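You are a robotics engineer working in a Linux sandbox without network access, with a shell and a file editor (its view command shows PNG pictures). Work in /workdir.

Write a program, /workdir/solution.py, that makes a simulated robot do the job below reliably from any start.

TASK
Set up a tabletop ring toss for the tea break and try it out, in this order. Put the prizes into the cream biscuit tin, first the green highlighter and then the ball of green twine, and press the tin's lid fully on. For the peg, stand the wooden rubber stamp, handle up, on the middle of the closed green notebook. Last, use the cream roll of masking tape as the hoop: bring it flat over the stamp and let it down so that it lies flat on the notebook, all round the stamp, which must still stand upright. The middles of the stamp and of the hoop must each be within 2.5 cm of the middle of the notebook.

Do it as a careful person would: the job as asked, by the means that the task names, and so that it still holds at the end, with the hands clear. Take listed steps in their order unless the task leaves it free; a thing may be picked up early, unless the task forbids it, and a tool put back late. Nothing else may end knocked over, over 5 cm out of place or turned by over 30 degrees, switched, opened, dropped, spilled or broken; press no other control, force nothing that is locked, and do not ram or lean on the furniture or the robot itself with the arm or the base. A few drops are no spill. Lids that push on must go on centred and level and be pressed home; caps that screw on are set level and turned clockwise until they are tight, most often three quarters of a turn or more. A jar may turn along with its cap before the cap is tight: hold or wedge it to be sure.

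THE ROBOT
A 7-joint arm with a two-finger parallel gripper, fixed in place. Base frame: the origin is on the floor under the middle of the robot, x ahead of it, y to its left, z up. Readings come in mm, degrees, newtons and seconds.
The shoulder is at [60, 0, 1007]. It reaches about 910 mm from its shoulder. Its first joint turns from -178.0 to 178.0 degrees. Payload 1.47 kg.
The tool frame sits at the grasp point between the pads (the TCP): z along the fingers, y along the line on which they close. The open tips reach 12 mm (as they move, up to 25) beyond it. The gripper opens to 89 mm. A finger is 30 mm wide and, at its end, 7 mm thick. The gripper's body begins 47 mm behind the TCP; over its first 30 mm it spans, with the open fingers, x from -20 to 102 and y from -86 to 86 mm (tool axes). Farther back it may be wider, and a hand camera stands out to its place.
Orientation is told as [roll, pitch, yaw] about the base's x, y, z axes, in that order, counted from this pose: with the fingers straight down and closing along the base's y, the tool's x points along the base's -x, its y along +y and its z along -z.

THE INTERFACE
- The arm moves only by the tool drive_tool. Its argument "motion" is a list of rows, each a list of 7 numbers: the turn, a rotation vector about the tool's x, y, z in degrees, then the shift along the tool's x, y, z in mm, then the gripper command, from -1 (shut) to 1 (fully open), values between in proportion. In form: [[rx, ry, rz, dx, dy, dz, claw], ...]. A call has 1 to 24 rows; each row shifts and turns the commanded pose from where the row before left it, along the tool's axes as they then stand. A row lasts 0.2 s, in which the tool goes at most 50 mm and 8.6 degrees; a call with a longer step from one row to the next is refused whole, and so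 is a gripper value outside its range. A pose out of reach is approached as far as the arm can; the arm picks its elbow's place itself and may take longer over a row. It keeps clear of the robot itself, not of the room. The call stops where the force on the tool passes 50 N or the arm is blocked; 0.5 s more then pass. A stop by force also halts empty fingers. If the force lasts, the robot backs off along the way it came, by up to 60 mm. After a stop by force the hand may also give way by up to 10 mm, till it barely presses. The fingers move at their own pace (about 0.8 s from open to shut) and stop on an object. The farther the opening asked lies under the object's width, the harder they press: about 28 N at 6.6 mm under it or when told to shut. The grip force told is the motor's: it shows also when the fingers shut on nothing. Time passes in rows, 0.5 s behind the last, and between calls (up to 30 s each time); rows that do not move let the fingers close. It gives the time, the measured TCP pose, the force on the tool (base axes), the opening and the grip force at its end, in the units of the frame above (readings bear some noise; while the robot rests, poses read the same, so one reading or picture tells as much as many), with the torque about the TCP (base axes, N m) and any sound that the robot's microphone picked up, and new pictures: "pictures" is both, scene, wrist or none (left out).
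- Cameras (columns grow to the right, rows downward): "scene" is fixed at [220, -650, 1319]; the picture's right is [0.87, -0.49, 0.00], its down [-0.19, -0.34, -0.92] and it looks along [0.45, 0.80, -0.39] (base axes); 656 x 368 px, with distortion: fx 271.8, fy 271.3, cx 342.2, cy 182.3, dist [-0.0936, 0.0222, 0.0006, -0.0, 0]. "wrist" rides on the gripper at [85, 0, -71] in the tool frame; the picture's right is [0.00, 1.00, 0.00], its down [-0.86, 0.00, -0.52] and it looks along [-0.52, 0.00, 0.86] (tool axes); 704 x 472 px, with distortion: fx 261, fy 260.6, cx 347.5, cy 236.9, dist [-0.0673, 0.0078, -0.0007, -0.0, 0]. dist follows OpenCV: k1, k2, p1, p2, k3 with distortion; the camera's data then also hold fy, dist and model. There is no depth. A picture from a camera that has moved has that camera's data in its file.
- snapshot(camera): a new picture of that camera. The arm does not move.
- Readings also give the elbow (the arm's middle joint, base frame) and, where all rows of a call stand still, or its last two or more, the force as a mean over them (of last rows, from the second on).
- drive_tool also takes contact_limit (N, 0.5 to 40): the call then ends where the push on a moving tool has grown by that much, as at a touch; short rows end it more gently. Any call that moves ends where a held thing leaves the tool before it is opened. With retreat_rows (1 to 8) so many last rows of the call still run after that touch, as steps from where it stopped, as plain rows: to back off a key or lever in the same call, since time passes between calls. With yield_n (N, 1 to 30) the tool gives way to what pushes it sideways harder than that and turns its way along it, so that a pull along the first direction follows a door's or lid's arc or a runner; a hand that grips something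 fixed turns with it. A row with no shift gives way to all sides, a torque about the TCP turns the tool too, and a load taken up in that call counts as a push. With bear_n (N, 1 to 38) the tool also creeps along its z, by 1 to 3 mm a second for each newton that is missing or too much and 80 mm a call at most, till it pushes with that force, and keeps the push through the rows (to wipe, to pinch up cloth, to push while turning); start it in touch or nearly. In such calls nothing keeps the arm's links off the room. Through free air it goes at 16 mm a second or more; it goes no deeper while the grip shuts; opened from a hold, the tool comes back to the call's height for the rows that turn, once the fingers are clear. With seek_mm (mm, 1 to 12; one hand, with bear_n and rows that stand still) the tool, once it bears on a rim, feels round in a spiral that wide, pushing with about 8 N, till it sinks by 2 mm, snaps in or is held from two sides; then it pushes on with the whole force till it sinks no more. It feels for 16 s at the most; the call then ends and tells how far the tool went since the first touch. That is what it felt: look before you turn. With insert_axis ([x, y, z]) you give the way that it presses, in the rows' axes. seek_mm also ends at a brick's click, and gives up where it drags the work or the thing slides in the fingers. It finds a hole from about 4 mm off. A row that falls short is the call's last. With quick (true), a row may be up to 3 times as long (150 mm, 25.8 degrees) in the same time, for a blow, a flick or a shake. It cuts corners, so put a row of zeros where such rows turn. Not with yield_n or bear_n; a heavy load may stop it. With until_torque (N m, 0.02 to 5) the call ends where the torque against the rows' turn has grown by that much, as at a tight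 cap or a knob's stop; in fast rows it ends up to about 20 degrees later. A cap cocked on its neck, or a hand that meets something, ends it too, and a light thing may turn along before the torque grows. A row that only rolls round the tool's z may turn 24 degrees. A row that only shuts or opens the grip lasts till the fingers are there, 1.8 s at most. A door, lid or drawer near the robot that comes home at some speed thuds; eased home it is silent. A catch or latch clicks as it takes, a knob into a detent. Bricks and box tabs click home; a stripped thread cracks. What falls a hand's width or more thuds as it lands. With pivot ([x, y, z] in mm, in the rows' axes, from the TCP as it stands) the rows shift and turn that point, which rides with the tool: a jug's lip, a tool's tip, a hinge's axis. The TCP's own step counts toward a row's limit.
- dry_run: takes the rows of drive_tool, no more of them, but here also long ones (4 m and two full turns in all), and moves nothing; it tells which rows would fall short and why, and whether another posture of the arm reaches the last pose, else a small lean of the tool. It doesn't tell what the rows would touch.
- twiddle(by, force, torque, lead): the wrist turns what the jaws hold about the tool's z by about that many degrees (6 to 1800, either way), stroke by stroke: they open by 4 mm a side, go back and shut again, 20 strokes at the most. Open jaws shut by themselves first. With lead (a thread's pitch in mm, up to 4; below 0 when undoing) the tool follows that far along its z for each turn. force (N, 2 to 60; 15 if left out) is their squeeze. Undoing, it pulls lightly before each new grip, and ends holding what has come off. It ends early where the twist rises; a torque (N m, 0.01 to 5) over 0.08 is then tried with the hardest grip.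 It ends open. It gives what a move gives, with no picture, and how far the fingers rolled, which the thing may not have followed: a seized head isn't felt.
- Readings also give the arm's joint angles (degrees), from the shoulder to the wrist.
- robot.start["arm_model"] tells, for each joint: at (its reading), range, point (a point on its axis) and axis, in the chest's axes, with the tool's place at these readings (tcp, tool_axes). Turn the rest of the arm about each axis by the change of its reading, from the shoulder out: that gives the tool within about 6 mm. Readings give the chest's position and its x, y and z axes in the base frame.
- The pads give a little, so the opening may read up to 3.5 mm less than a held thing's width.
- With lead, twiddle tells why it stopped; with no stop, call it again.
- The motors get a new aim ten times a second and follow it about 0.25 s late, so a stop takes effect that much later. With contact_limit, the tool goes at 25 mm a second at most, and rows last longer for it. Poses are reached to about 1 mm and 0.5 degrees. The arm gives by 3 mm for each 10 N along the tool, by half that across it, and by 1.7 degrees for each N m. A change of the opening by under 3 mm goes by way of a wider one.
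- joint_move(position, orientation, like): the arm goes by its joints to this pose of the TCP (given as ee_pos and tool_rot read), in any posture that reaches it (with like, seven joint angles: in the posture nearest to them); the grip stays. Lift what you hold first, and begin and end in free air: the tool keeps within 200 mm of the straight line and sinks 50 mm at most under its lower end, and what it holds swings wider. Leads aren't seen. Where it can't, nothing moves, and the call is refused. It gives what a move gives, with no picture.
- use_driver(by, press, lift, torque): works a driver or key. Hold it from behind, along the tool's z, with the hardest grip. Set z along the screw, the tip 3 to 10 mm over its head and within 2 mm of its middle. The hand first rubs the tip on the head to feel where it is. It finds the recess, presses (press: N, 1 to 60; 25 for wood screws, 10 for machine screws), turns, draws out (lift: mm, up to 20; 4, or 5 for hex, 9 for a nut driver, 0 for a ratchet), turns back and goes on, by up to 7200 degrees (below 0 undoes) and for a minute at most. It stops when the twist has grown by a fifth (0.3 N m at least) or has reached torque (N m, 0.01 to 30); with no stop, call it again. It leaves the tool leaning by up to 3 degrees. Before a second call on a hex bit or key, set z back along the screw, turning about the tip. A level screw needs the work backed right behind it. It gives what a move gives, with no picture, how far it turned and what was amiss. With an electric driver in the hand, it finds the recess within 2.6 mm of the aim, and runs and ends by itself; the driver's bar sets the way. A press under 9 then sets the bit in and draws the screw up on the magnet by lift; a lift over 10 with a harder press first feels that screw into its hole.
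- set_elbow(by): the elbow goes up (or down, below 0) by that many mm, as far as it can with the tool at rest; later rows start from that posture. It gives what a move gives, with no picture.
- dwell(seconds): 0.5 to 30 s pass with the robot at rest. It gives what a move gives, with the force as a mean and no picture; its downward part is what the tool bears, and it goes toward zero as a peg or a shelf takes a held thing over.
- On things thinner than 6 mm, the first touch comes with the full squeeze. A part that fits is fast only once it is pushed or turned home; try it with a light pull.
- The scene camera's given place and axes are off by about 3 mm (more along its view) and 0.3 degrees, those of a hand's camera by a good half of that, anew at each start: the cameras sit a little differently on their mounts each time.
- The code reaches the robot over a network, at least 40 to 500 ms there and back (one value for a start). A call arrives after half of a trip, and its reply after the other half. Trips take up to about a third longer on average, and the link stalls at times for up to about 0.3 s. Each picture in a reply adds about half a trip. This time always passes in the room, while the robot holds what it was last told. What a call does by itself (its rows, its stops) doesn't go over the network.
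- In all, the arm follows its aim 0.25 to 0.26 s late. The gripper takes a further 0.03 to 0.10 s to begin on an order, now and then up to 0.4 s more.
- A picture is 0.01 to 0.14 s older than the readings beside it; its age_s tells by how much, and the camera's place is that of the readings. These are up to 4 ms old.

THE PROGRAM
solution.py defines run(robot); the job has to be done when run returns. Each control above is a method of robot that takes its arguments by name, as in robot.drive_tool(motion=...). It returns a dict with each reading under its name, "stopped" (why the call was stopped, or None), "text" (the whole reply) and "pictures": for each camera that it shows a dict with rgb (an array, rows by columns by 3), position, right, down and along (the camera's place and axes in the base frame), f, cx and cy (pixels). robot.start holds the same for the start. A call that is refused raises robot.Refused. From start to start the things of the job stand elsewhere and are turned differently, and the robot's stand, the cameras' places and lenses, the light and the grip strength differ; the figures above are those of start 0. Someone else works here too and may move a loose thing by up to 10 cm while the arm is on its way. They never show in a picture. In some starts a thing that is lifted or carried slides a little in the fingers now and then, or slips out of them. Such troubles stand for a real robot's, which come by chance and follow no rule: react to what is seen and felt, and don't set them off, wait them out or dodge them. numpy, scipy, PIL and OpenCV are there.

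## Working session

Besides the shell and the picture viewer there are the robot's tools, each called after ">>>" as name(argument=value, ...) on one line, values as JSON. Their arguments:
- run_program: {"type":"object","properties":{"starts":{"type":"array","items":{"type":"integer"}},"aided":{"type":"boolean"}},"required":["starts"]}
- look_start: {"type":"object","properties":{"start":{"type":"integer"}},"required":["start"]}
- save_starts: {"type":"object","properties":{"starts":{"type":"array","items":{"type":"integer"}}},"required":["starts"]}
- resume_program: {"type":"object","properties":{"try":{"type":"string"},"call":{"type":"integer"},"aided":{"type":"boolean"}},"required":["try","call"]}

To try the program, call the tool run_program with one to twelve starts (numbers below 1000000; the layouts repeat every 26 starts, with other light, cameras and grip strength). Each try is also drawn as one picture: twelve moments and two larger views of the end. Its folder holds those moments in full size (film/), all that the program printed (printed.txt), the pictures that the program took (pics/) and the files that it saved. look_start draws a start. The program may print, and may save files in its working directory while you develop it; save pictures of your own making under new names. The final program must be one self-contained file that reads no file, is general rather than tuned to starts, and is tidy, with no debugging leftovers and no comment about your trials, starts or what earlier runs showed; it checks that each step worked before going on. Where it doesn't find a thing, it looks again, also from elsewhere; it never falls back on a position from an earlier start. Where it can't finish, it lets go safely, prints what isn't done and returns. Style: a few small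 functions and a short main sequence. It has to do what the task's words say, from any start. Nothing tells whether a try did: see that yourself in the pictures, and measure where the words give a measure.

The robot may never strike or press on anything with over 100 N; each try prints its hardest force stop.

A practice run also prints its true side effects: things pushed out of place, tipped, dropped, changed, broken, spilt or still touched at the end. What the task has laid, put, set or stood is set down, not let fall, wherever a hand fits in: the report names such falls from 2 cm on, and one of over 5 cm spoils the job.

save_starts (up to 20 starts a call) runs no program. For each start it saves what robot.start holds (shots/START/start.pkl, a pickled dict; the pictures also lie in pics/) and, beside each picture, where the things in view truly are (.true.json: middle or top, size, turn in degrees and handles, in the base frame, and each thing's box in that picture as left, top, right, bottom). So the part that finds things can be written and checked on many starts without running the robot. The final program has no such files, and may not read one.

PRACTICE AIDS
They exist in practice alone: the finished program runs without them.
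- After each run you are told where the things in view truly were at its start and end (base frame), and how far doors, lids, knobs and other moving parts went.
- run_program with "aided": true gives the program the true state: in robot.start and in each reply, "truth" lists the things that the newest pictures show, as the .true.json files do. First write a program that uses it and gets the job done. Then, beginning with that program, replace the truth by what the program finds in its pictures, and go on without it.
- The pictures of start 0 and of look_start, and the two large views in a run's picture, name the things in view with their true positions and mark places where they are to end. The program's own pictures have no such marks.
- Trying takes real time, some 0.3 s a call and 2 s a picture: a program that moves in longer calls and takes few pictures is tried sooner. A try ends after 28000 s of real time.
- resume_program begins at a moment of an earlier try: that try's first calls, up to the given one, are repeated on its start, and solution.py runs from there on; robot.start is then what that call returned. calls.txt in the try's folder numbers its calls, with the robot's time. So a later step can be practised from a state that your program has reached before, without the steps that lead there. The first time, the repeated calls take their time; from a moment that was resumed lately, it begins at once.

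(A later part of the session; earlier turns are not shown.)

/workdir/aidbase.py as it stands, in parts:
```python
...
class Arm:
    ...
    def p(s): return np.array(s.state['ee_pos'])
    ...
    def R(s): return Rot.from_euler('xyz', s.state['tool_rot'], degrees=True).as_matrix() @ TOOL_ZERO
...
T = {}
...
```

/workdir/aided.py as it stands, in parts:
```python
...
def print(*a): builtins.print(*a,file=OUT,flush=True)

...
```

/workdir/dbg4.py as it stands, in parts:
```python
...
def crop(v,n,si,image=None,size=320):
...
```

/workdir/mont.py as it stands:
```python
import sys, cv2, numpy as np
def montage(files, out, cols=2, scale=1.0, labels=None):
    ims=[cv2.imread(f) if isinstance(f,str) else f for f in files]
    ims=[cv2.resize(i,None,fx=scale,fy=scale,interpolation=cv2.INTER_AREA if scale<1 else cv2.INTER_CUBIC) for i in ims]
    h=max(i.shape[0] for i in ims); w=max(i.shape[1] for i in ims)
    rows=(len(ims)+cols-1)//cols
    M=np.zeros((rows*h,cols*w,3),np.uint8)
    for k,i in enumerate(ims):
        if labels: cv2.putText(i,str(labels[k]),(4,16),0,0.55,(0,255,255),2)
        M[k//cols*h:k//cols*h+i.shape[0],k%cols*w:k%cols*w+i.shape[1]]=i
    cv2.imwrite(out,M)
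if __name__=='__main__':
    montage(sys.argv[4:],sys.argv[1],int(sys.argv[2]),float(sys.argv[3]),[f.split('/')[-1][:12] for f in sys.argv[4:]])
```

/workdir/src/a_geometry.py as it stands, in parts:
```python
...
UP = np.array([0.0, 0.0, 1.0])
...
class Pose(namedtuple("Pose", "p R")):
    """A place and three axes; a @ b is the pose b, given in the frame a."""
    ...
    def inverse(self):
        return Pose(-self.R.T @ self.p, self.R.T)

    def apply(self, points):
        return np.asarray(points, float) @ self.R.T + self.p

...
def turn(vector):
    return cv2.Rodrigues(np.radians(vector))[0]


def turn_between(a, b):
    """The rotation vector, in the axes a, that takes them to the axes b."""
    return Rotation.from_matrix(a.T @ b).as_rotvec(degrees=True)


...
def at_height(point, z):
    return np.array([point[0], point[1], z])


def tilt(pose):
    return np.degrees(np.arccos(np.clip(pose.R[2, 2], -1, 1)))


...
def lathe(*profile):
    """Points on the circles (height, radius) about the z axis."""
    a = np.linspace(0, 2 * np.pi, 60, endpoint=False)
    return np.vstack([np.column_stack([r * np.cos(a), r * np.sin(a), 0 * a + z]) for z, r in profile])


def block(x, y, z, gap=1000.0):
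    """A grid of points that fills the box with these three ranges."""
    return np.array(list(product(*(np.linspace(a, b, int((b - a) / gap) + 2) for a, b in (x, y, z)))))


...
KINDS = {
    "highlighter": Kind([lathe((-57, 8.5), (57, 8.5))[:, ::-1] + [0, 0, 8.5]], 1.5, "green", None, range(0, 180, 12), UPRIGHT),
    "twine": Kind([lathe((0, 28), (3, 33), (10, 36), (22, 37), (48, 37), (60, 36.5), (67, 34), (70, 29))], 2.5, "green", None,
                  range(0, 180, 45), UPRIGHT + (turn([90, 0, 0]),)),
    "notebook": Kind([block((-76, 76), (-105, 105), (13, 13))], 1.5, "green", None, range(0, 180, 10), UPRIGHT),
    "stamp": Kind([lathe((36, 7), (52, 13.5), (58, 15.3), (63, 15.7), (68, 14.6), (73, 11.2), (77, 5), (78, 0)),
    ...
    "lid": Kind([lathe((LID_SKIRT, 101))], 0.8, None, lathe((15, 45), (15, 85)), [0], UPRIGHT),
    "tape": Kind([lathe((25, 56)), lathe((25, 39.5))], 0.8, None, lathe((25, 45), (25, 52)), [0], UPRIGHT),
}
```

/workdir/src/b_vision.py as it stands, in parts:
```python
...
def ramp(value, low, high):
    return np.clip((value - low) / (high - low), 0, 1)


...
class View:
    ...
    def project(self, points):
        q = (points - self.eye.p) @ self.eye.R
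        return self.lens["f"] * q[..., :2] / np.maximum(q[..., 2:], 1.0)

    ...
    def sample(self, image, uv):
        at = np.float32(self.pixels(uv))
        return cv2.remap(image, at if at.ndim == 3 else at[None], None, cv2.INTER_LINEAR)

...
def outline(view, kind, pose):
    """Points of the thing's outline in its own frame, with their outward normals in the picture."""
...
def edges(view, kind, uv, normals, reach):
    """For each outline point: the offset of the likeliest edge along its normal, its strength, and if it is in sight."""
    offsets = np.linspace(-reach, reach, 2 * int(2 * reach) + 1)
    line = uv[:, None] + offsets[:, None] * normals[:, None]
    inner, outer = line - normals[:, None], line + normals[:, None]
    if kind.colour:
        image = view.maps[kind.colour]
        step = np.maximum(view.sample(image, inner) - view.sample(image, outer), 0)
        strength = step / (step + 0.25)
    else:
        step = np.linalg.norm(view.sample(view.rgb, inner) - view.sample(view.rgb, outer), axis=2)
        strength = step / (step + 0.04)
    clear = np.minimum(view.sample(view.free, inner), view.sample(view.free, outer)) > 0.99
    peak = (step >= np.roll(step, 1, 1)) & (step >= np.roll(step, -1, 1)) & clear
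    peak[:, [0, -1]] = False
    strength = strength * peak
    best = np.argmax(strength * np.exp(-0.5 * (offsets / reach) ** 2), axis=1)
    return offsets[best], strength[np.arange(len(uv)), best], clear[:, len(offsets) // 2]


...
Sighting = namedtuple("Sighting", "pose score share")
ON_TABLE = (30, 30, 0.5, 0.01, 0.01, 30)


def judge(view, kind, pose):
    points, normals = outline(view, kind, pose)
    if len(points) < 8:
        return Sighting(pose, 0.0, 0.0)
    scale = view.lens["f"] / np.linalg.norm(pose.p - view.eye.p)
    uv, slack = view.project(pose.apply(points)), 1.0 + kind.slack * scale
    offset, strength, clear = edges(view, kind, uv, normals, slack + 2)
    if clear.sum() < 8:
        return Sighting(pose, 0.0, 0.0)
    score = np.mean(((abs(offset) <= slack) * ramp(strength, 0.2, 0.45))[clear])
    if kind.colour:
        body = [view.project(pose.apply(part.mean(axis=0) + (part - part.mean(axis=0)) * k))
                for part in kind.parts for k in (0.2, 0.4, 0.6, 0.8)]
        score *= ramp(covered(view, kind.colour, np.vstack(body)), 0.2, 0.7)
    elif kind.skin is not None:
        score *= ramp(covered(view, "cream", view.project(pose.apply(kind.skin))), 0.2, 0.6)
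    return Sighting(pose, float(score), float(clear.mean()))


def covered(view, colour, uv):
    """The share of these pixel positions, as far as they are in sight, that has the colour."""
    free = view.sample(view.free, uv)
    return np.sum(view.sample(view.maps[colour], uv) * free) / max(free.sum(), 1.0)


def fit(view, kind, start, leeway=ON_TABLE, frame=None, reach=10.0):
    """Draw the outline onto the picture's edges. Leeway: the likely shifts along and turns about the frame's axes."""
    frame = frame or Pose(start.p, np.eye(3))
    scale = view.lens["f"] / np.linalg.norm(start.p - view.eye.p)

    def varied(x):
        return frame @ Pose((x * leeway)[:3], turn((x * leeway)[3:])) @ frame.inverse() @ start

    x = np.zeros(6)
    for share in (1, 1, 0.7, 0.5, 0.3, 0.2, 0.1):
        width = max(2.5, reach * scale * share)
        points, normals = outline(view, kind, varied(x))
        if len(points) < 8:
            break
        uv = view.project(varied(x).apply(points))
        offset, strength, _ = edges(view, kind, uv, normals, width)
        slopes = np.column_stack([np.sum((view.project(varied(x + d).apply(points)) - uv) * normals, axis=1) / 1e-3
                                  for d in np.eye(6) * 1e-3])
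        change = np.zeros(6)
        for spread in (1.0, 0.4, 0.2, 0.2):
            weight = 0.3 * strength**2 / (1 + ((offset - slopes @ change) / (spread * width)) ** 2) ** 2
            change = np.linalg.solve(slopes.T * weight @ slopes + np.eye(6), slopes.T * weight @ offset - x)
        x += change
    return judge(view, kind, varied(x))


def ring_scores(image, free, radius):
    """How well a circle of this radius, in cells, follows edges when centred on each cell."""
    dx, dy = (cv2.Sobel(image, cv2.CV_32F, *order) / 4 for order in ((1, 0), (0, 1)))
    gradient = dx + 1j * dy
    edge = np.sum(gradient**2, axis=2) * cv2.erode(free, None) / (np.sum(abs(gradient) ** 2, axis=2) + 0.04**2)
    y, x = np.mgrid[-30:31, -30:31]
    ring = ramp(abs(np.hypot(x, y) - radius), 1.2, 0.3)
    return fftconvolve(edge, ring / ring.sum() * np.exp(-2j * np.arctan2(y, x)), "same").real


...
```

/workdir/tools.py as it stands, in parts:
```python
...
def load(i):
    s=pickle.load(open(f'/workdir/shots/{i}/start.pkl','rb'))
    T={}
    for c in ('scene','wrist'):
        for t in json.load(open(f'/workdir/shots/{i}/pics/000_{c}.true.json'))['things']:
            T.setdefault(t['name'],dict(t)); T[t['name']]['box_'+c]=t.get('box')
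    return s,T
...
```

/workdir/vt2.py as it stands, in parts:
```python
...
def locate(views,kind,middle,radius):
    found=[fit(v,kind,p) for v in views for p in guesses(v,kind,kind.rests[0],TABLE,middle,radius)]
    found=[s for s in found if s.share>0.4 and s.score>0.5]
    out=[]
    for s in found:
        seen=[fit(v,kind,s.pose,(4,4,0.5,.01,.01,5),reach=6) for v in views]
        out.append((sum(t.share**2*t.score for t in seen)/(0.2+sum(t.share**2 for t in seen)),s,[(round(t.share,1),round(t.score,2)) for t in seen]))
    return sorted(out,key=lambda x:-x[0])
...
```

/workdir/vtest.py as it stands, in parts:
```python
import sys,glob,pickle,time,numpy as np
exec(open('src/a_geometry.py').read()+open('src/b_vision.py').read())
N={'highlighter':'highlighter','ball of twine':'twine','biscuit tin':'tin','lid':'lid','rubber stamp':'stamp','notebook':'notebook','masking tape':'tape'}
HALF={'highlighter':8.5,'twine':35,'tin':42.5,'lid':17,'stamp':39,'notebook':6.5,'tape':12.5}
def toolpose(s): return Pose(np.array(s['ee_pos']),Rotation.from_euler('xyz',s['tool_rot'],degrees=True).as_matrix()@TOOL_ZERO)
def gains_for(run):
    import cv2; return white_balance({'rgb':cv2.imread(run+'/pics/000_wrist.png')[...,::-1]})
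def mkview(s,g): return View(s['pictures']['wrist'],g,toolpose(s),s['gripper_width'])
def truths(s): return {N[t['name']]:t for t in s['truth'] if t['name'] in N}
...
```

View /workdir/v/a.png

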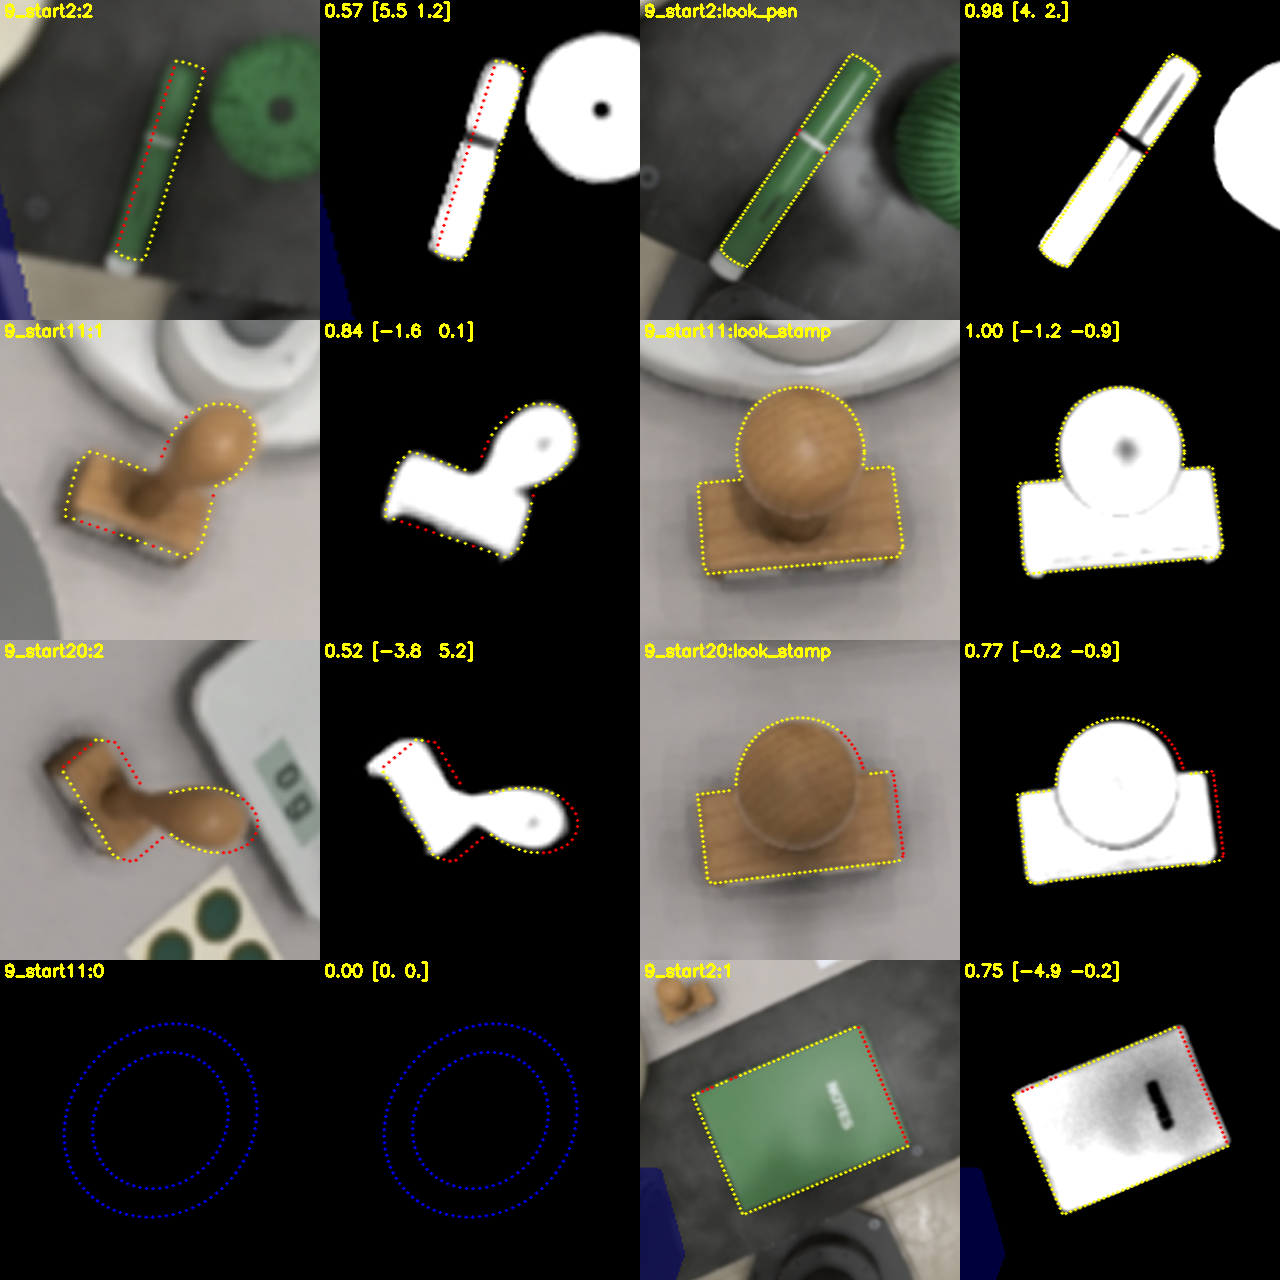

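```bash
cd /workdir; python3 - <<'E'
b=open('src/b_vision.py').read()
b=b.replace('''    score = np.mean(((abs(offset) <= slack) * ramp(strength, 0.2, 0.45))[clear])
''','''    if kind.colour:
        offset -= np.clip(np.mean(offset[clear]), -BLEED, BLEED)
    score = np.mean(((abs(offset) <= slack) * ramp(strength, 0.2, 0.45))[clear])
''')
b=b.replace('''ON_TABLE = (30, 30, 0.5, 0.01, 0.01, 30)
''','''ON_TABLE = (30, 30, 0.5, 0.01, 0.01, 30)
BLEED = 1.0  # pixels by which blur may swell or shrink a coloured patch
''')
old=b[b.index("    def varied(x):"):b.index("def ring_scores")]
new='''    def varied(x):
        return frame @ Pose(x[:3] * leeway[:3], turn(x[3:6] * leeway[3:])) @ frame.inverse() @ start

    x = np.zeros(7)
    for narrowing in (1, 1, 0.7, 0.5, 0.3, 0.2):
        width = max(3.5, reach * scale * narrowing)
        points, normals = outline(view, kind, varied(x))
        if len(points) < 8:
            break
        uv = view.project(varied(x).apply(points))
        offset, strength, _ = edges(view, kind, uv, normals, width)
        slopes = [np.sum((view.project(varied(x + d).apply(points)) - uv) * normals, axis=1) / 1e-3 for d in np.eye(7)[:6] * 1e-3]
        slopes = np.column_stack(slopes + [np.full(len(uv), BLEED / 2 if kind.colour else 0)])
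        offset -= slopes[:, 6] * x[6]
        change = np.zeros(7)
        for spread in (1.5, 0.8, 0.4, 0.3):
            weight = 0.3 * strength**2 / (1 + ((offset - slopes @ change) / (spread * width)) ** 2) ** 2
            change = np.linalg.solve(slopes.T * weight @ slopes + np.eye(7), slopes.T * weight @ offset - x)
        x += change
    return judge(view, kind, varied(x))


'''
b=b.replace(old,new)
open('src/b_vision.py','w').write(b)
E
cat > vt3.py <<'E'
from vtest import *
from collections import defaultdict
rng=np.random.default_rng(0); st=defaultdict(list)
W={'pen':'highlighter','twine':'twine','lid':'lid','stamp':'stamp','tape':'tape','tin':'tin','book':'notebook'}
for run in sorted(glob.glob('runs/009*'))+['runs/006_start0']:
    L=pickle.load(open(run+'/log.pkl','rb')); g=gains_for(run)
    for tag,s in L[3:]:
        a,b=tag.split('_'); T=truths(s); want=[]
        if a in('look','above','at','left'): want.append(W[b])
        if a in('over','low','left','mid'): want+= {'pen':['tin'],'twine':['tin','highlighter'],'stamp':['notebook'],'tape':['stamp','notebook'],'lid':[]}[b]
        v=mkview(s,g) if want else None
        for n in want:
            if n not in T: st[tag,n].append((run[9:],0,0,99,0)); continue
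            t=T[n]; p=Pose(np.array(t['centre'])-UP*HALF[n],turn(UP*t['yaw']))
            f=fit(v,KINDS[n],Pose(p.p+[*rng.normal(0,3,2),0],turn(UP*rng.normal(0,3))@p.R))
            d=f.pose.p-p.p
            if n=='highlighter': d=d*0+[d@p.R[:,1],0,0]
            st[tag,n].append((run[9:],f.score,f.share,np.hypot(*d[:2]),abs(turn_between(p.R,f.pose.R)[2])))
for k,r in st.items():
    a=np.array([x[1:] for x in r]); print(f'{k[0]:12}{k[1]:12} score',np.sort(a[:,0])[[0,1,len(a)//2]].round(2),'share',np.sort(a[:,1])[[0,len(a)//2]].round(2),'err',np.sort(a[:,2])[[len(a)//2,-2,-1]].round(1),'yaw',a[:,3].max().round(1),r[a[:,0].argmin()][0],r[a[:,2].argmax()][0])
E
python3 vt3.py
```

```text
look_pen    highlighter  score [0.88 0.98 0.98] share [1. 1.] err [0.7 2.5 3.5] yaw 0.6 start20 start7
above_pen   highlighter  score [0.88 0.98 0.98] share [1. 1.] err [1.5 3.7 3.7] yaw 0.8 start20 start7
at_pen      highlighter  score [0.97 0.98 0.98] share [0.75 1.  ] err [1.3 3.2 3.4] yaw 0.6 start7 start7
over_pen    tin          score [0.7  0.82 0.92] share [0.76 0.77] err [1.7 3.  4.4] yaw 17.4 start20 start7
low_pen     tin          score [0.7  0.73 0.95] share [0.55 0.59] err [2.1 3.4 4.6] yaw 9.1 start20 start7
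left_pen    highlighter  score [0.2  0.96 0.97] share [0.18 1.  ] err [1.  2.1 4.6] yaw 2.9 start20 start7
left_pen    tin          score [0.68 0.9  0.96] share [0.78 0.8 ] err [1.8 2.7 4.7] yaw 11.3 start20 start7
look_twine  twine        score [0.99 1.   1.  ] share [1. 1.] err [2.1 2.4 3.7] yaw 12.3 start2 start7
above_twine twine        score [1. 1. 1.] share [1. 1.] err [2.3 3.6 3.8] yaw 9.2 start11 start7
at_twine    twine        score [0.67 0.7  0.99] share [0.56 0.58] err [1.9 2.7 4.1] yaw 16.8 start20 start7
over_twine  tin          score [0.72 0.77 0.81] share [0.79 0.81] err [1.3 2.6 2.7] yaw 11.5 start20 start7
over_twine  highlighter  score [0.   0.01 0.03] share [0.97 1.  ] err [ 2.5  6.  12.1] yaw 11.7 start15 start20
low_twine   tin          score [0.69 0.86 0.93] share [0.63 0.66] err [1.7 2.3 2.7] yaw 7.0 start20 start7
low_twine   highlighter  score [0.   0.09 0.09] share [0.   0.75] err [5.8 7.8 8.9] yaw 23.5 start20 start14
left_twine  twine        score [0.75 0.77 0.83] share [1. 1.] err [1.8 2.6 3.8] yaw 7.5 start9 start20
left_twine  tin          score [0.68 0.81 0.93] share [0.85 0.88] err [1.2 2.7 3. ] yaw 5.3 start20 start7
left_twine  highlighter  score [0.12 0.7  0.71] share [1. 1.] err [0.8 2.3 4.8] yaw 0.9 start20 start20
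look_tin    tin          score [0.67 0.76 0.89] share [1. 1.] err [1.9 3.1 4.3] yaw 84.6 start2 start7
look_lid    lid          score [0.64 1.   1.  ] share [1. 1.] err [2.3 3.5 4.1] yaw 118.2 start20 start20
above_lid   lid          score [0.51 0.99 1.  ] share [0.82 0.82] err [2.4 3.2 3.4] yaw 18.6 start20 start9
at_lid      lid          score [0.48 0.94 0.99] share [0.74 0.75] err [2.3 3.2 3.7] yaw 8.4 start20 start20
left_lid    lid          score [0.48 0.99 1.  ] share [0.82 0.82] err [2.2 2.7 3.4] yaw 13.2 start20 start7
look_stamp  stamp        score [0.98 1.   1.  ] share [1. 1.] err [1.7 2.7 2.9] yaw 0.9 start20 start9
above_stamp stamp        score [0.98 0.98 1.  ] share [1. 1.] err [1.5 3.8 4.4] yaw 0.7 start20 start20
at_stamp    stamp        score [0.77 0.95 0.99] share [0.89 0.94] err [1.4 3.5 5. ] yaw 2.3 start11 start20
over_stamp  notebook     score [0.58 0.62 0.72] share [0.68 0.73] err [3.5 5.9 6.4] yaw 0.6 start2 start7
low_stamp   notebook     score [0.22 0.6  0.8 ] share [0.62 0.71] err [ 3.3  7.1 10.2] yaw 1.7 start15 start15
left_stamp  stamp        score [0.93 0.98 0.99] share [1. 1.] err [2.  3.4 4.1] yaw 0.6 start11 start20
left_stamp  notebook     score [0.61 0.68 0.9 ] share [0.68 0.7 ] err [3.1 5.9 6.5] yaw 0.7 start20 start9
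look_tape   tape         score [0.9  0.9  0.96] share [1. 1.] err [1.6 3.3 3.7] yaw 94.3 start14 start7
above_tape  tape         score [0.75 0.77 0.82] share [0.79 0.8 ] err [1.6 3.3 4.2] yaw 29.9 start2 start7
at_tape     tape         score [0.47 0.49 0.52] share [0.56 0.78] err [1.8 3.  4. ] yaw 38.1 start9 start7
over_tape   stamp        score [0.93 0.98 0.99] share [0.37 0.45] err [2.1 4.2 4.3] yaw 2.9 start0 start20
over_tape   notebook     score [0.14 0.19 0.23] share [0.64 0.71] err [3.9 4.5 9.5] yaw 3.2 start15 start2
mid_tape    stamp        score [0.82 0.92 0.98] share [0.56 0.6 ] err [1.7 3.6 5. ] yaw 13.7 start2 start20
mid_tape    notebook     score [0.15 0.17 0.2 ] share [0.64 0.71] err [2.9 5.5 7.1] yaw 1.1 start2 start2
low_tape    stamp        score [0.72 0.81 0.99] share [0.61 0.62] err [2.  4.5 5.5] yaw 5.0 start9 start20
low_tape    notebook     score [0.22 0.22 0.34] share [0.62 0.68] err [3.3 5.6 6.2] yaw 0.9 start20 start2
left_tape   tape         score [0.   0.83 0.9 ] share [0.   0.78] err [1.9 3.6 4.5] yaw 37.8 start9 start9
left_tape   stamp        score [0.92 1.   1.  ] share [0.28 0.36] err [1.8 3.6 3.8] yaw 1.8 start9 start7
left_tape   notebook     score [0.5  0.51 0.71] share [0.62 0.73] err [3.7 4.8 5.3] yaw 0.5 start20 start2
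look_book   notebook     score [0.32 0.39 0.56] share [0.8  0.83] err [3.8 6.4 6.5] yaw 0.7 start14 start7
```

```bash
cd /workdir; cat > dbg5.py <<'E'
from dbg4 import *
ims=[];labels=[]
for a in sys.argv[1:]:
    n,run,tag=a.split(':'); spec=run+':'+tag; run=glob.glob('runs/*'+run)[-1]
    L=pickle.load(open(run+'/log.pkl','rb')); g=gains_for(run)
    s=[x for t,x in L if t==tag][0] if not tag.isdigit() else L[int(tag)][1]; v=mkview(s,g)
    t=truths(s)[n]
    p=Pose(np.array(t['centre'])-UP*HALF[n],turn(UP*t['yaw'])); f=fit(v,KINDS[n],p)
    ims+=[crop(v,n,f,size=380),crop(v,n,f,v.maps[KINDS[n].colour or 'cream'],size=380)]; labels+=[spec,f'{f.score:.2f} {(f.pose.p-p.p).round(1)[:2]}']
montage(ims,'v/a.png',4,1,labels)
E
python3 dbg5.py lid:9_start20:look_lid highlighter:9_start20:left_pen tape:9_start9:at_tape tape:9_start2:above_tape notebook:9_start2:over_stamp notebook:9_start14:look_book
```

```text
(no output)
```

View /workdir/v/a.png

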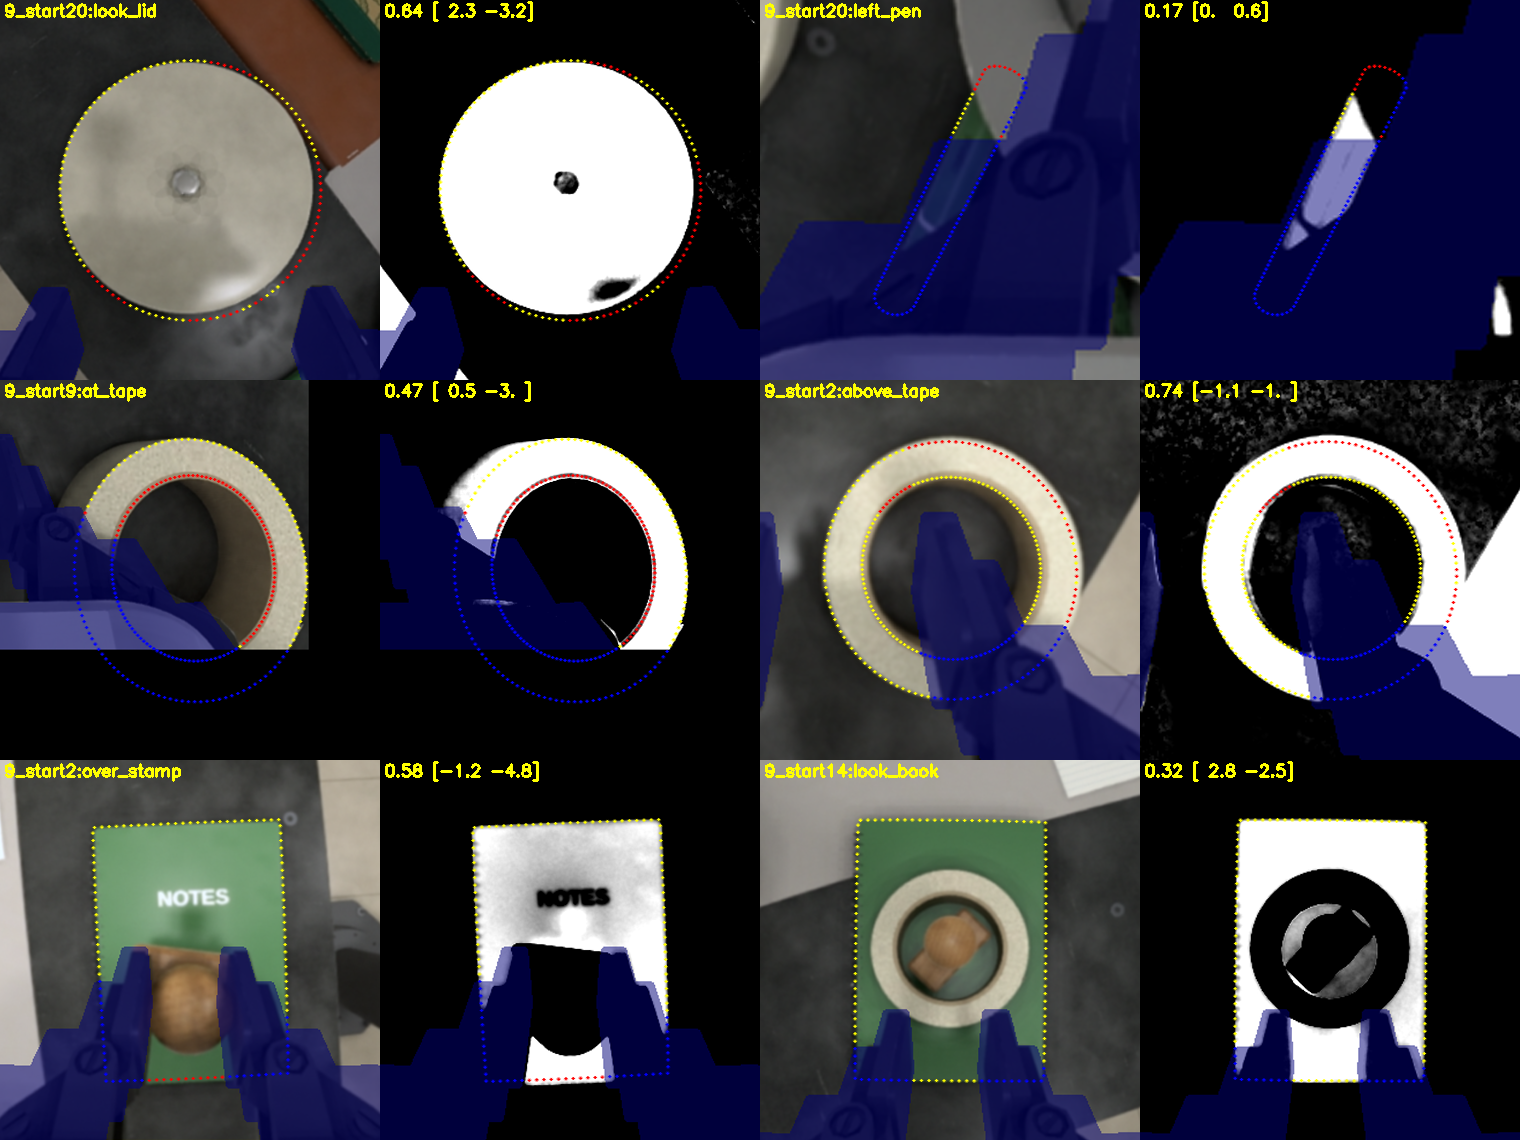

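```bash
cd /workdir; python3 - <<'E'
b=open('src/b_vision.py').read()
b=b.replace("ON_TABLE = (30, 30, 0.5, 0.01, 0.01, 30)","ON_TABLE = (30, 30, 2, 0.01, 0.01, 30)")
b=b.replace("for k in (0.2, 0.4, 0.6, 0.8)]","for k in (0.5, 0.7, 0.9)]")
b=b.replace("np.vstack(body)), 0.2, 0.7)","np.vstack(body)), 0.25, 0.65)")
b=b.replace("np.sum(view.sample(view.maps[colour], uv) * free)","np.sum((view.sample(view.maps[colour], uv) > 0.3) * free)")
open('src/b_vision.py','w').write(b)
a=open('src/a_geometry.py').read()
a=a.replace("block((-76, 76), (-105, 105), (13, 13))","block((-76, 76), (-105, 105), (13, 13), gap=30)")
a=a.replace("lathe((25, 39.5))","lathe((25, 41))")
open('src/a_geometry.py','w').write(a)
E
python3 vt3.py | grep -v "^low\|^mid\|^above"; sed -i 's/guesses(v,kind,kind.rests\[0\],TABLE,middle,radius)/guesses(v,kind,kind.rests[0],TABLE,v.eye.p,600)/; s/(4,4,0.5,/(4,4,2,/' vt2.py; python3 vt2.py | awk '/true/{t=$3; if(t<mt||mt=="")mt=t; for(i=1;i<=NF;i++) if($i=="false"&&$(i+3)>60&&$(i+1)>mf) mf=$(i+1); if($5>me) me=$5; next} {print "  min true",mt,"max far false",mf,"max err",me; print; mt="";mf=0;me=0} END{print "  min true",mt,"max far false",mf,"max err",me}'
```

```text
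look_pen    highlighter  score [0.88 0.98 0.98] share [1. 1.] err [0.7 2.5 3.5] yaw 0.7 start20 start7
at_pen      highlighter  score [0.98 0.98 0.98] share [0.76 1.  ] err [1.4 3.2 3.5] yaw 0.6 start20 start7
over_pen    tin          score [0.85 0.87 0.93] share [0.76 0.77] err [1.6 3.  4.6] yaw 6.8 start14 start7
left_pen    highlighter  score [0.14 0.96 0.97] share [0.18 1.  ] err [1.  2.1 4.6] yaw 3.0 start20 start7
left_pen    tin          score [0.91 0.92 0.98] share [0.77 0.8 ] err [1.9 2.7 4.7] yaw 11.8 start0 start7
look_twine  twine        score [0.99 1.   1.  ] share [1. 1.] err [2.1 2.5 3.7] yaw 11.4 start2 start7
at_twine    twine        score [0.81 0.96 0.99] share [0.53 0.6 ] err [2.  2.7 3.8] yaw 25.2 start20 start7
over_twine  tin          score [0.79 0.82 0.83] share [0.79 0.8 ] err [2.2 2.7 2.7] yaw 6.7 start2 start4
over_twine  highlighter  score [0.   0.01 0.04] share [0.97 1.  ] err [ 2.2  6.3 12.3] yaw 12.9 start15 start20
left_twine  twine        score [0.76 0.78 0.82] share [1. 1.] err [1.5 2.3 2.5] yaw 5.9 start9 start9
left_twine  tin          score [0.88 0.92 0.94] share [0.86 0.88] err [2.1 2.8 3. ] yaw 9.2 start2 start7
left_twine  highlighter  score [0.04 0.7  0.7 ] share [1. 1.] err [0.5 1.9 4.7] yaw 1.1 start20 start20
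look_tin    tin          score [0.84 0.85 0.9 ] share [1. 1.] err [2.1 3.5 4.2] yaw 6.5 start14 start7
look_lid    lid          score [1. 1. 1.] share [1. 1.] err [2.1 3.1 3.5] yaw 21.5 start11 start7
at_lid      lid          score [0.89 0.96 0.99] share [0.73 0.75] err [2.2 2.7 3.2] yaw 7.7 start20 start9
left_lid    lid          score [1. 1. 1.] share [0.82 0.82] err [1.9 2.7 3.5] yaw 6.1 start9 start7
look_stamp  stamp        score [0.98 1.   1.  ] share [1. 1.] err [1.6 2.7 2.9] yaw 0.5 start14 start9
at_stamp    stamp        score [0.84 0.9  0.99] share [0.88 0.94] err [1.4 3.5 4.2] yaw 2.2 start11 start20
over_stamp  notebook     score [0.8  0.85 0.93] share [0.68 0.73] err [3.5 5.9 6.4] yaw 0.6 start2 start7
left_stamp  stamp        score [0.97 0.98 0.99] share [1. 1.] err [2.  3.4 3.9] yaw 0.7 start20 start20
left_stamp  notebook     score [0.88 0.94 0.98] share [0.68 0.71] err [3.2 5.9 6.4] yaw 0.7 start11 start9
look_tape   tape         score [0.89 1.   1.  ] share [1. 1.] err [1.5 3.2 3.9] yaw 21.6 start2 start7
at_tape     tape         score [0.96 1.   1.  ] share [0.56 0.78] err [1.2 3.  3.9] yaw 20.6 start20 start7
over_tape   stamp        score [0.93 0.98 0.99] share [0.37 0.45] err [2.  4.1 4.2] yaw 2.5 start0 start7
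over_tape   notebook     score [0.12 0.16 0.21] share [0.64 0.7 ] err [4.  4.9 9.5] yaw 3.2 start2 start2
left_tape   tape         score [0.   0.97 1.  ] share [0.   0.78] err [1.5 3.3 4.5] yaw 19.2 start9 start9
left_tape   stamp        score [0.92 0.97 1.  ] share [0.28 0.35] err [1.9 3.6 3.8] yaw 1.6 start9 start7
left_tape   notebook     score [0.46 0.46 0.49] share [0.62 0.73] err [2.9 4.7 5. ] yaw 0.6 start2 start2
look_book   notebook     score [0.32 0.32 0.36] share [0.79 0.83] err [3.7 6.4 6.6] yaw 0.6 start20 start7
  min true  max far false  max err 
4.87031356493632
  min true  max far false 0 max err 0
highlighter
  min true 0.80 max far false 0.51 max err 8.6
twine
  min true 0.83 max far false 0.20 max err 5.6
notebook
  min true 0.84 max far false 0 max err 7.9
stamp
  min true 0.86 max far false 0.31 max err 6.5
tin
  min true 0.76 max far false 0 max err 6.0
lid
  min true 0.89 max far false 0.47 max err 7.5
tape
  min true 0.58 max far false 0 max err 6.1
```

```bash
cd /workdir; python3 - <<'E'
b=open('src/b_vision.py').read()
old=b[b.index("    if kind.colour:\n        body ="):b.index("def fit(")]
new='''    if kind.skin is not None:
        skin = view.project(pose.apply(kind.skin))
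        free = view.sample(view.free, skin)
        score *= ramp(np.sum(view.sample(view.maps["cream"], skin) * free) / max(free.sum(), 1.0), 0.2, 0.6)
    return Sighting(pose, float(score), float(clear.mean()))


'''
open('src/b_vision.py','w').write(b.replace(old,new))
E
python3 vt2.py | awk '/true/{t=$3; if(t<mt||mt=="")mt=t; for(i=1;i<=NF;i++) if($i=="false"&&$(i+3)>60&&$(i+1)>mf) mf=$(i+1); if($5>me) me=$5; next} {print "  min true",mt,"max far false",mf,"max err",me; print; mt="";mf=0;me=0} END{print "  min true",mt,"max far false",mf,"max err",me}'; grep -v truth runs/009_start4/out.txt | grep -B1 -A1 "1.5\|bear\|'contact_limit': 2.5\|'contact_limit': 3" | grep "limit\|bear\|heard" | sed 's/q\[[^]]*\]//' | cut -c1-420 | head -20; grep -h "bear" runs/009*/out.txt | sed 's/q\[[^]]*\]//; s/.insert_axis[^]]*\]//' | cut -c1-400
```

```text
  min true  max far false  max err 
5.290391047795613
  min true  max far false 0 max err 0
highlighter
  min true 0.80 max far false 0.51 max err 8.6
twine
  min true 0.83 max far false 0.20 max err 5.6
notebook
  min true 0.84 max far false 0 max err 7.9
stamp
  min true 0.86 max far false 0.36 max err 6.5
tin
  min true 0.76 max far false 0 max err 6.0
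lid
  min true 0.89 max far false 0.47 max err 7.5
tape
  min true 0.58 max far false 0 max err 6.1
  t34.4 n13 p[616.4, 271.0, 788.3] F[0.2, -0.6, 1.2] w15.7 f28.0  {'contact_limit': 2.5} STOP 
  t63.4 n13 p[585.8, 318.5, 798.4] F[-1.1, -1.3, 0.1] w72.5 f27.9  {'contact_limit': 2.5} STOP 
  t79.4 n4 p[446.8, 505.1, 797.5] F[-0.3, -0.1, -0.5] w43.5 f0.1  {'contact_limit': 6}  
  t90.0 n14 p[595.7, 286.7, 869.9] F[0.2, 0.2, -0.7] w21.3 f28.1  {'contact_limit': 3} STOP 
  t93.0 n2 p[596.1, 287.0, 867.7] F[0.5, 0.4, -0.1] w21.3 f27.7  {'bear_n': 20, 'seek_mm': 7, 'insert_axis': [-0.313992455967405, -0.004971157461561265, 0.9494124631523697]} STOP ['the tool went since the first touch: [0.1, 0.0, -1.9]', 'stopped in row 2: it sank and bears again, or is held from two sides; the commanded pose is now the measured one']
  t94.6 n1 p[596.6, 287.5, 868.2] F[-0.4, -0.4, -0.4] w43.8 f0.0  {}  ['heard: snap']
  t104.2 n4 p[745.6, -126.8, 819.6] F[-0.2, 0.7, -0.1] w54.9 f0.1  {'contact_limit': 6}  
  t113.6 n3 p[452.2, 24.1, 844.0] F[0.3, -0.1, 0.0] w30.9 f28.2  {'contact_limit': 8}  
  t117.7 n13 p[453.3, 22.4, 831.8] F[-0.3, 0.0, 0.7] w30.9 f28.0  {'contact_limit': 2.5} STOP 
  t140.9 n7 p[416.5, 38.9, 830.2] F[0.1, 1.0, -0.8] w21.9 f27.8  {'contact_limit': 3}  
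  t142.8 n2 p[416.9, 37.5, 808.1] F[-0.1, 0.8, -0.8] w21.9 f27.8  {'contact_limit': 8}  
  t146.1 n13 p[416.4, 39.2, 795.3] F[-0.3, 0.0, -0.2] w21.9 f27.6  {'contact_limit': 2.5} STOP 
  t89.9 n2 p[719.7, 57.8, 868.5] F[-2.0, -2.0, 1.7] w21.3 f24.0  {'bear_n': 20, 'seek_mm': 7, } STOP ['the tool went since the first touch: [0.3, 0.1, -1.2]', 'heard: snap', 'stopped in row 2: it sank and bears again, or is held from two sides; the commanded pose is now the measured one']
  t82.4 n2 p[465.9, 519.7, 868.0] F[-1.1, -0.6, 0.7] w21.1 f28.0  {'bear_n': 20, 'seek_mm': 7, } STOP ['the tool went since the first touch: [1.1, 0.0, -8.4]', 'heard: snap', 'stopped in row 2: it sank and bears again, or is held from two sides; the commanded pose is now the measured one']
  t116.1 n2 p[428.4, 553.1, 868.2] F[-0.1, -0.3, 1.2] w21.3 f24.2  {'bear_n': 20, 'seek_mm': 7, } STOP ['the tool went since the first touch: [0.3, 0.5, -1.2]', 'heard: snap', 'stopped in row 2: it sank and bears again, or is held from two sides; the commanded pose is now the measured one']
  t99.5 n2 p[417.3, 472.5, 868.0] F[-0.8, -0.5, -1.1] w21.1 f28.4  {'bear_n': 20, 'seek_mm': 7, } STOP ['the tool went since the first touch: [0.0, 0.0, -1.6]', 'stopped in row 2: it sank and bears again, or is held from two sides; the commanded pose is now the measured one']
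  t89.7 n2 p[575.0, 244.3, 868.4] F[-1.3, 0.1, 1.3] w21.1 f27.7  {'bear_n': 20, 'seek_mm': 7, } STOP ['the tool went since the first touch: [0.2, 0.2, -1.3]', 'heard: snap', 'stopped in row 2: it sank and bears again, or is held from two sides; the commanded pose is now the measured one']
  t93.0 n2 p[596.1, 287.0, 867.7] F[0.5, 0.4, -0.1] w21.3 f27.7  {'bear_n': 20, 'seek_mm': 7, } STOP ['the tool went since the first touch: [0.1, 0.0, -1.9]', 'stopped in row 2: it sank and bears again, or is held from two sides; the commanded pose is now the measured one']
  t101.6 n2 p[423.8, 458.3, 869.4] F[-1.2, -1.1, 1.3] w21.3 f28.0  {'bear_n': 20, 'seek_mm': 7, } STOP ['the tool went since the first touch: [-0.2, 0.1, -1.1]', 'heard: snap', 'stopped in row 2: it sank and bears again, or is held from two sides; the commanded pose is now the measured one']
  t89.0 n2 p[415.5, 576.3, 869.0] F[-0.5, -0.4, 0.6] w21.0 f27.7  {'bear_n': 20, 'seek_mm': 7, } STOP ['the tool went since the first touch: [0.3, 0.2, -1.4]', 'heard: snap', 'stopped in row 2: it sank and bears again, or is held from two sides; the commanded pose is now the measured one']
```

```bash
cd /workdir; cat > vt4.py <<'E'
from vtest import *
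from collections import defaultdict
st=defaultdict(list)
W={'pen':'highlighter','twine':'twine','lid':'lid','stamp':'stamp','tape':'tape'}
for run in sorted(glob.glob('runs/009*'))+['runs/006_start0']:
    L=pickle.load(open(run+'/log.pkl','rb')); g=gains_for(run)
    for tag,s in L[3:]:
        a,b=tag.split('_'); T=truths(s)
        if b not in W or W[b] not in T: continue
        n=W[b]; t=T[n]; tool=toolpose(s)
        if a=='at':
            p=Pose(np.array(t['centre'])-UP*HALF[n],turn(UP*t['yaw'])); f=fit(mkview(s,g),KINDS[n],p); held=tool.inverse()@Pose(at_height(f.pose.p,p.p[2]),f.pose.R)
        if a in('lifted','over','low','mid'):
            f=fit(mkview(s,g),KINDS[n],tool@held,(5,3,5,1.5,8,1.5),tool,12)
            c=f.pose.apply([0,0,HALF[n]]); d=c-t['centre']
            st[n].append((f.score,f.share,np.hypot(*d[:2]),d[2],tilt(f.pose),t['tilt'],run[9:],tag))
for n,r in st.items():
    r=[x for x in r if not(x[6]=='start20' and n=='highlighter' or x[6]=='start9' and n=='tape')]
    a=np.array([x[:6] for x in r]); print(f'{n:12} score',np.sort(a[:,0])[[0,1,len(a)//2]].round(2),'share',np.sort(a[:,1])[[0,len(a)//2]].round(2),'err',np.sort(a[:,2])[[len(a)//2,-2,-1]].round(1),'dz',np.sort(a[:,3])[[0,len(a)//2,-1]].round(1))
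    print('    tilt fit/true',[(x[6][5:],round(float(x[4]),1),x[5]) for x in r if x[7].startswith('over')])
E
python3 vt4.py
```

```text
highlighter  score [0.91 0.93 0.97] share [0.52 0.62] err [4.6 5.9 6.5] dz [-6.5 -2.5  2.4]
    tilt fit/true [('11', 2.6, 2), ('14', 1.5, 1), ('15', 5.6, 0), ('2', 4.2, 0), ('4', 5.8, 6), ('7', 2.1, 1), ('9', 2.4, 1), ('0', 5.0, 1)]
twine        score [0.7  0.7  0.96] share [0.37 0.43] err [1.7 3.7 7.5] dz [-8.4 -0.7  2.9]
    tilt fit/true [('11', 4.2, 1), ('14', 3.4, 1), ('15', 4.2, 0), ('2', 4.7, 1), ('20', 3.7, 0), ('4', 4.8, 1), ('7', 6.3, 1), ('9', 4.4, 0), ('0', 4.2, 0)]
lid          score [0.92 0.92 0.99] share [0.7  0.71] err [2.3 3.4 3.6] dz [-7.3 -0.4  3.4]
    tilt fit/true [('11', 0.3, 0), ('14', 0.3, 0), ('15', 0.6, 0), ('2', 0.3, 0), ('20', 1.3, 1), ('4', 0.9, 1), ('7', 0.3, 0), ('9', 0.6, 0), ('0', 0.3, 0)]
stamp        score [0.75 0.88 0.98] share [0.4  0.44] err [1.8 4.  4.4] dz [-4.  -0.4  3. ]
    tilt fit/true [('11', 2.1, 0), ('14', 0.9, 0), ('15', 0.9, 0), ('2', 1.5, 0), ('20', 1.9, 1), ('4', 0.6, 0), ('7', 0.1, 0), ('9', 0.8, 0), ('0', 0.5, 0)]
tape         score [0.65 0.84 0.99] share [0.68 0.7 ] err [1.1 3.2 3.6] dz [-6.   0.3  3.5]
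    tilt fit/true [('11', 0.5, 0), ('14', 0.8, 1), ('15', 0.2, 0), ('2', 0.5, 0), ('20', 1.4, 2), ('4', 0.3, 0), ('7', 0.3, 0), ('0', 0.9, 1)]
```

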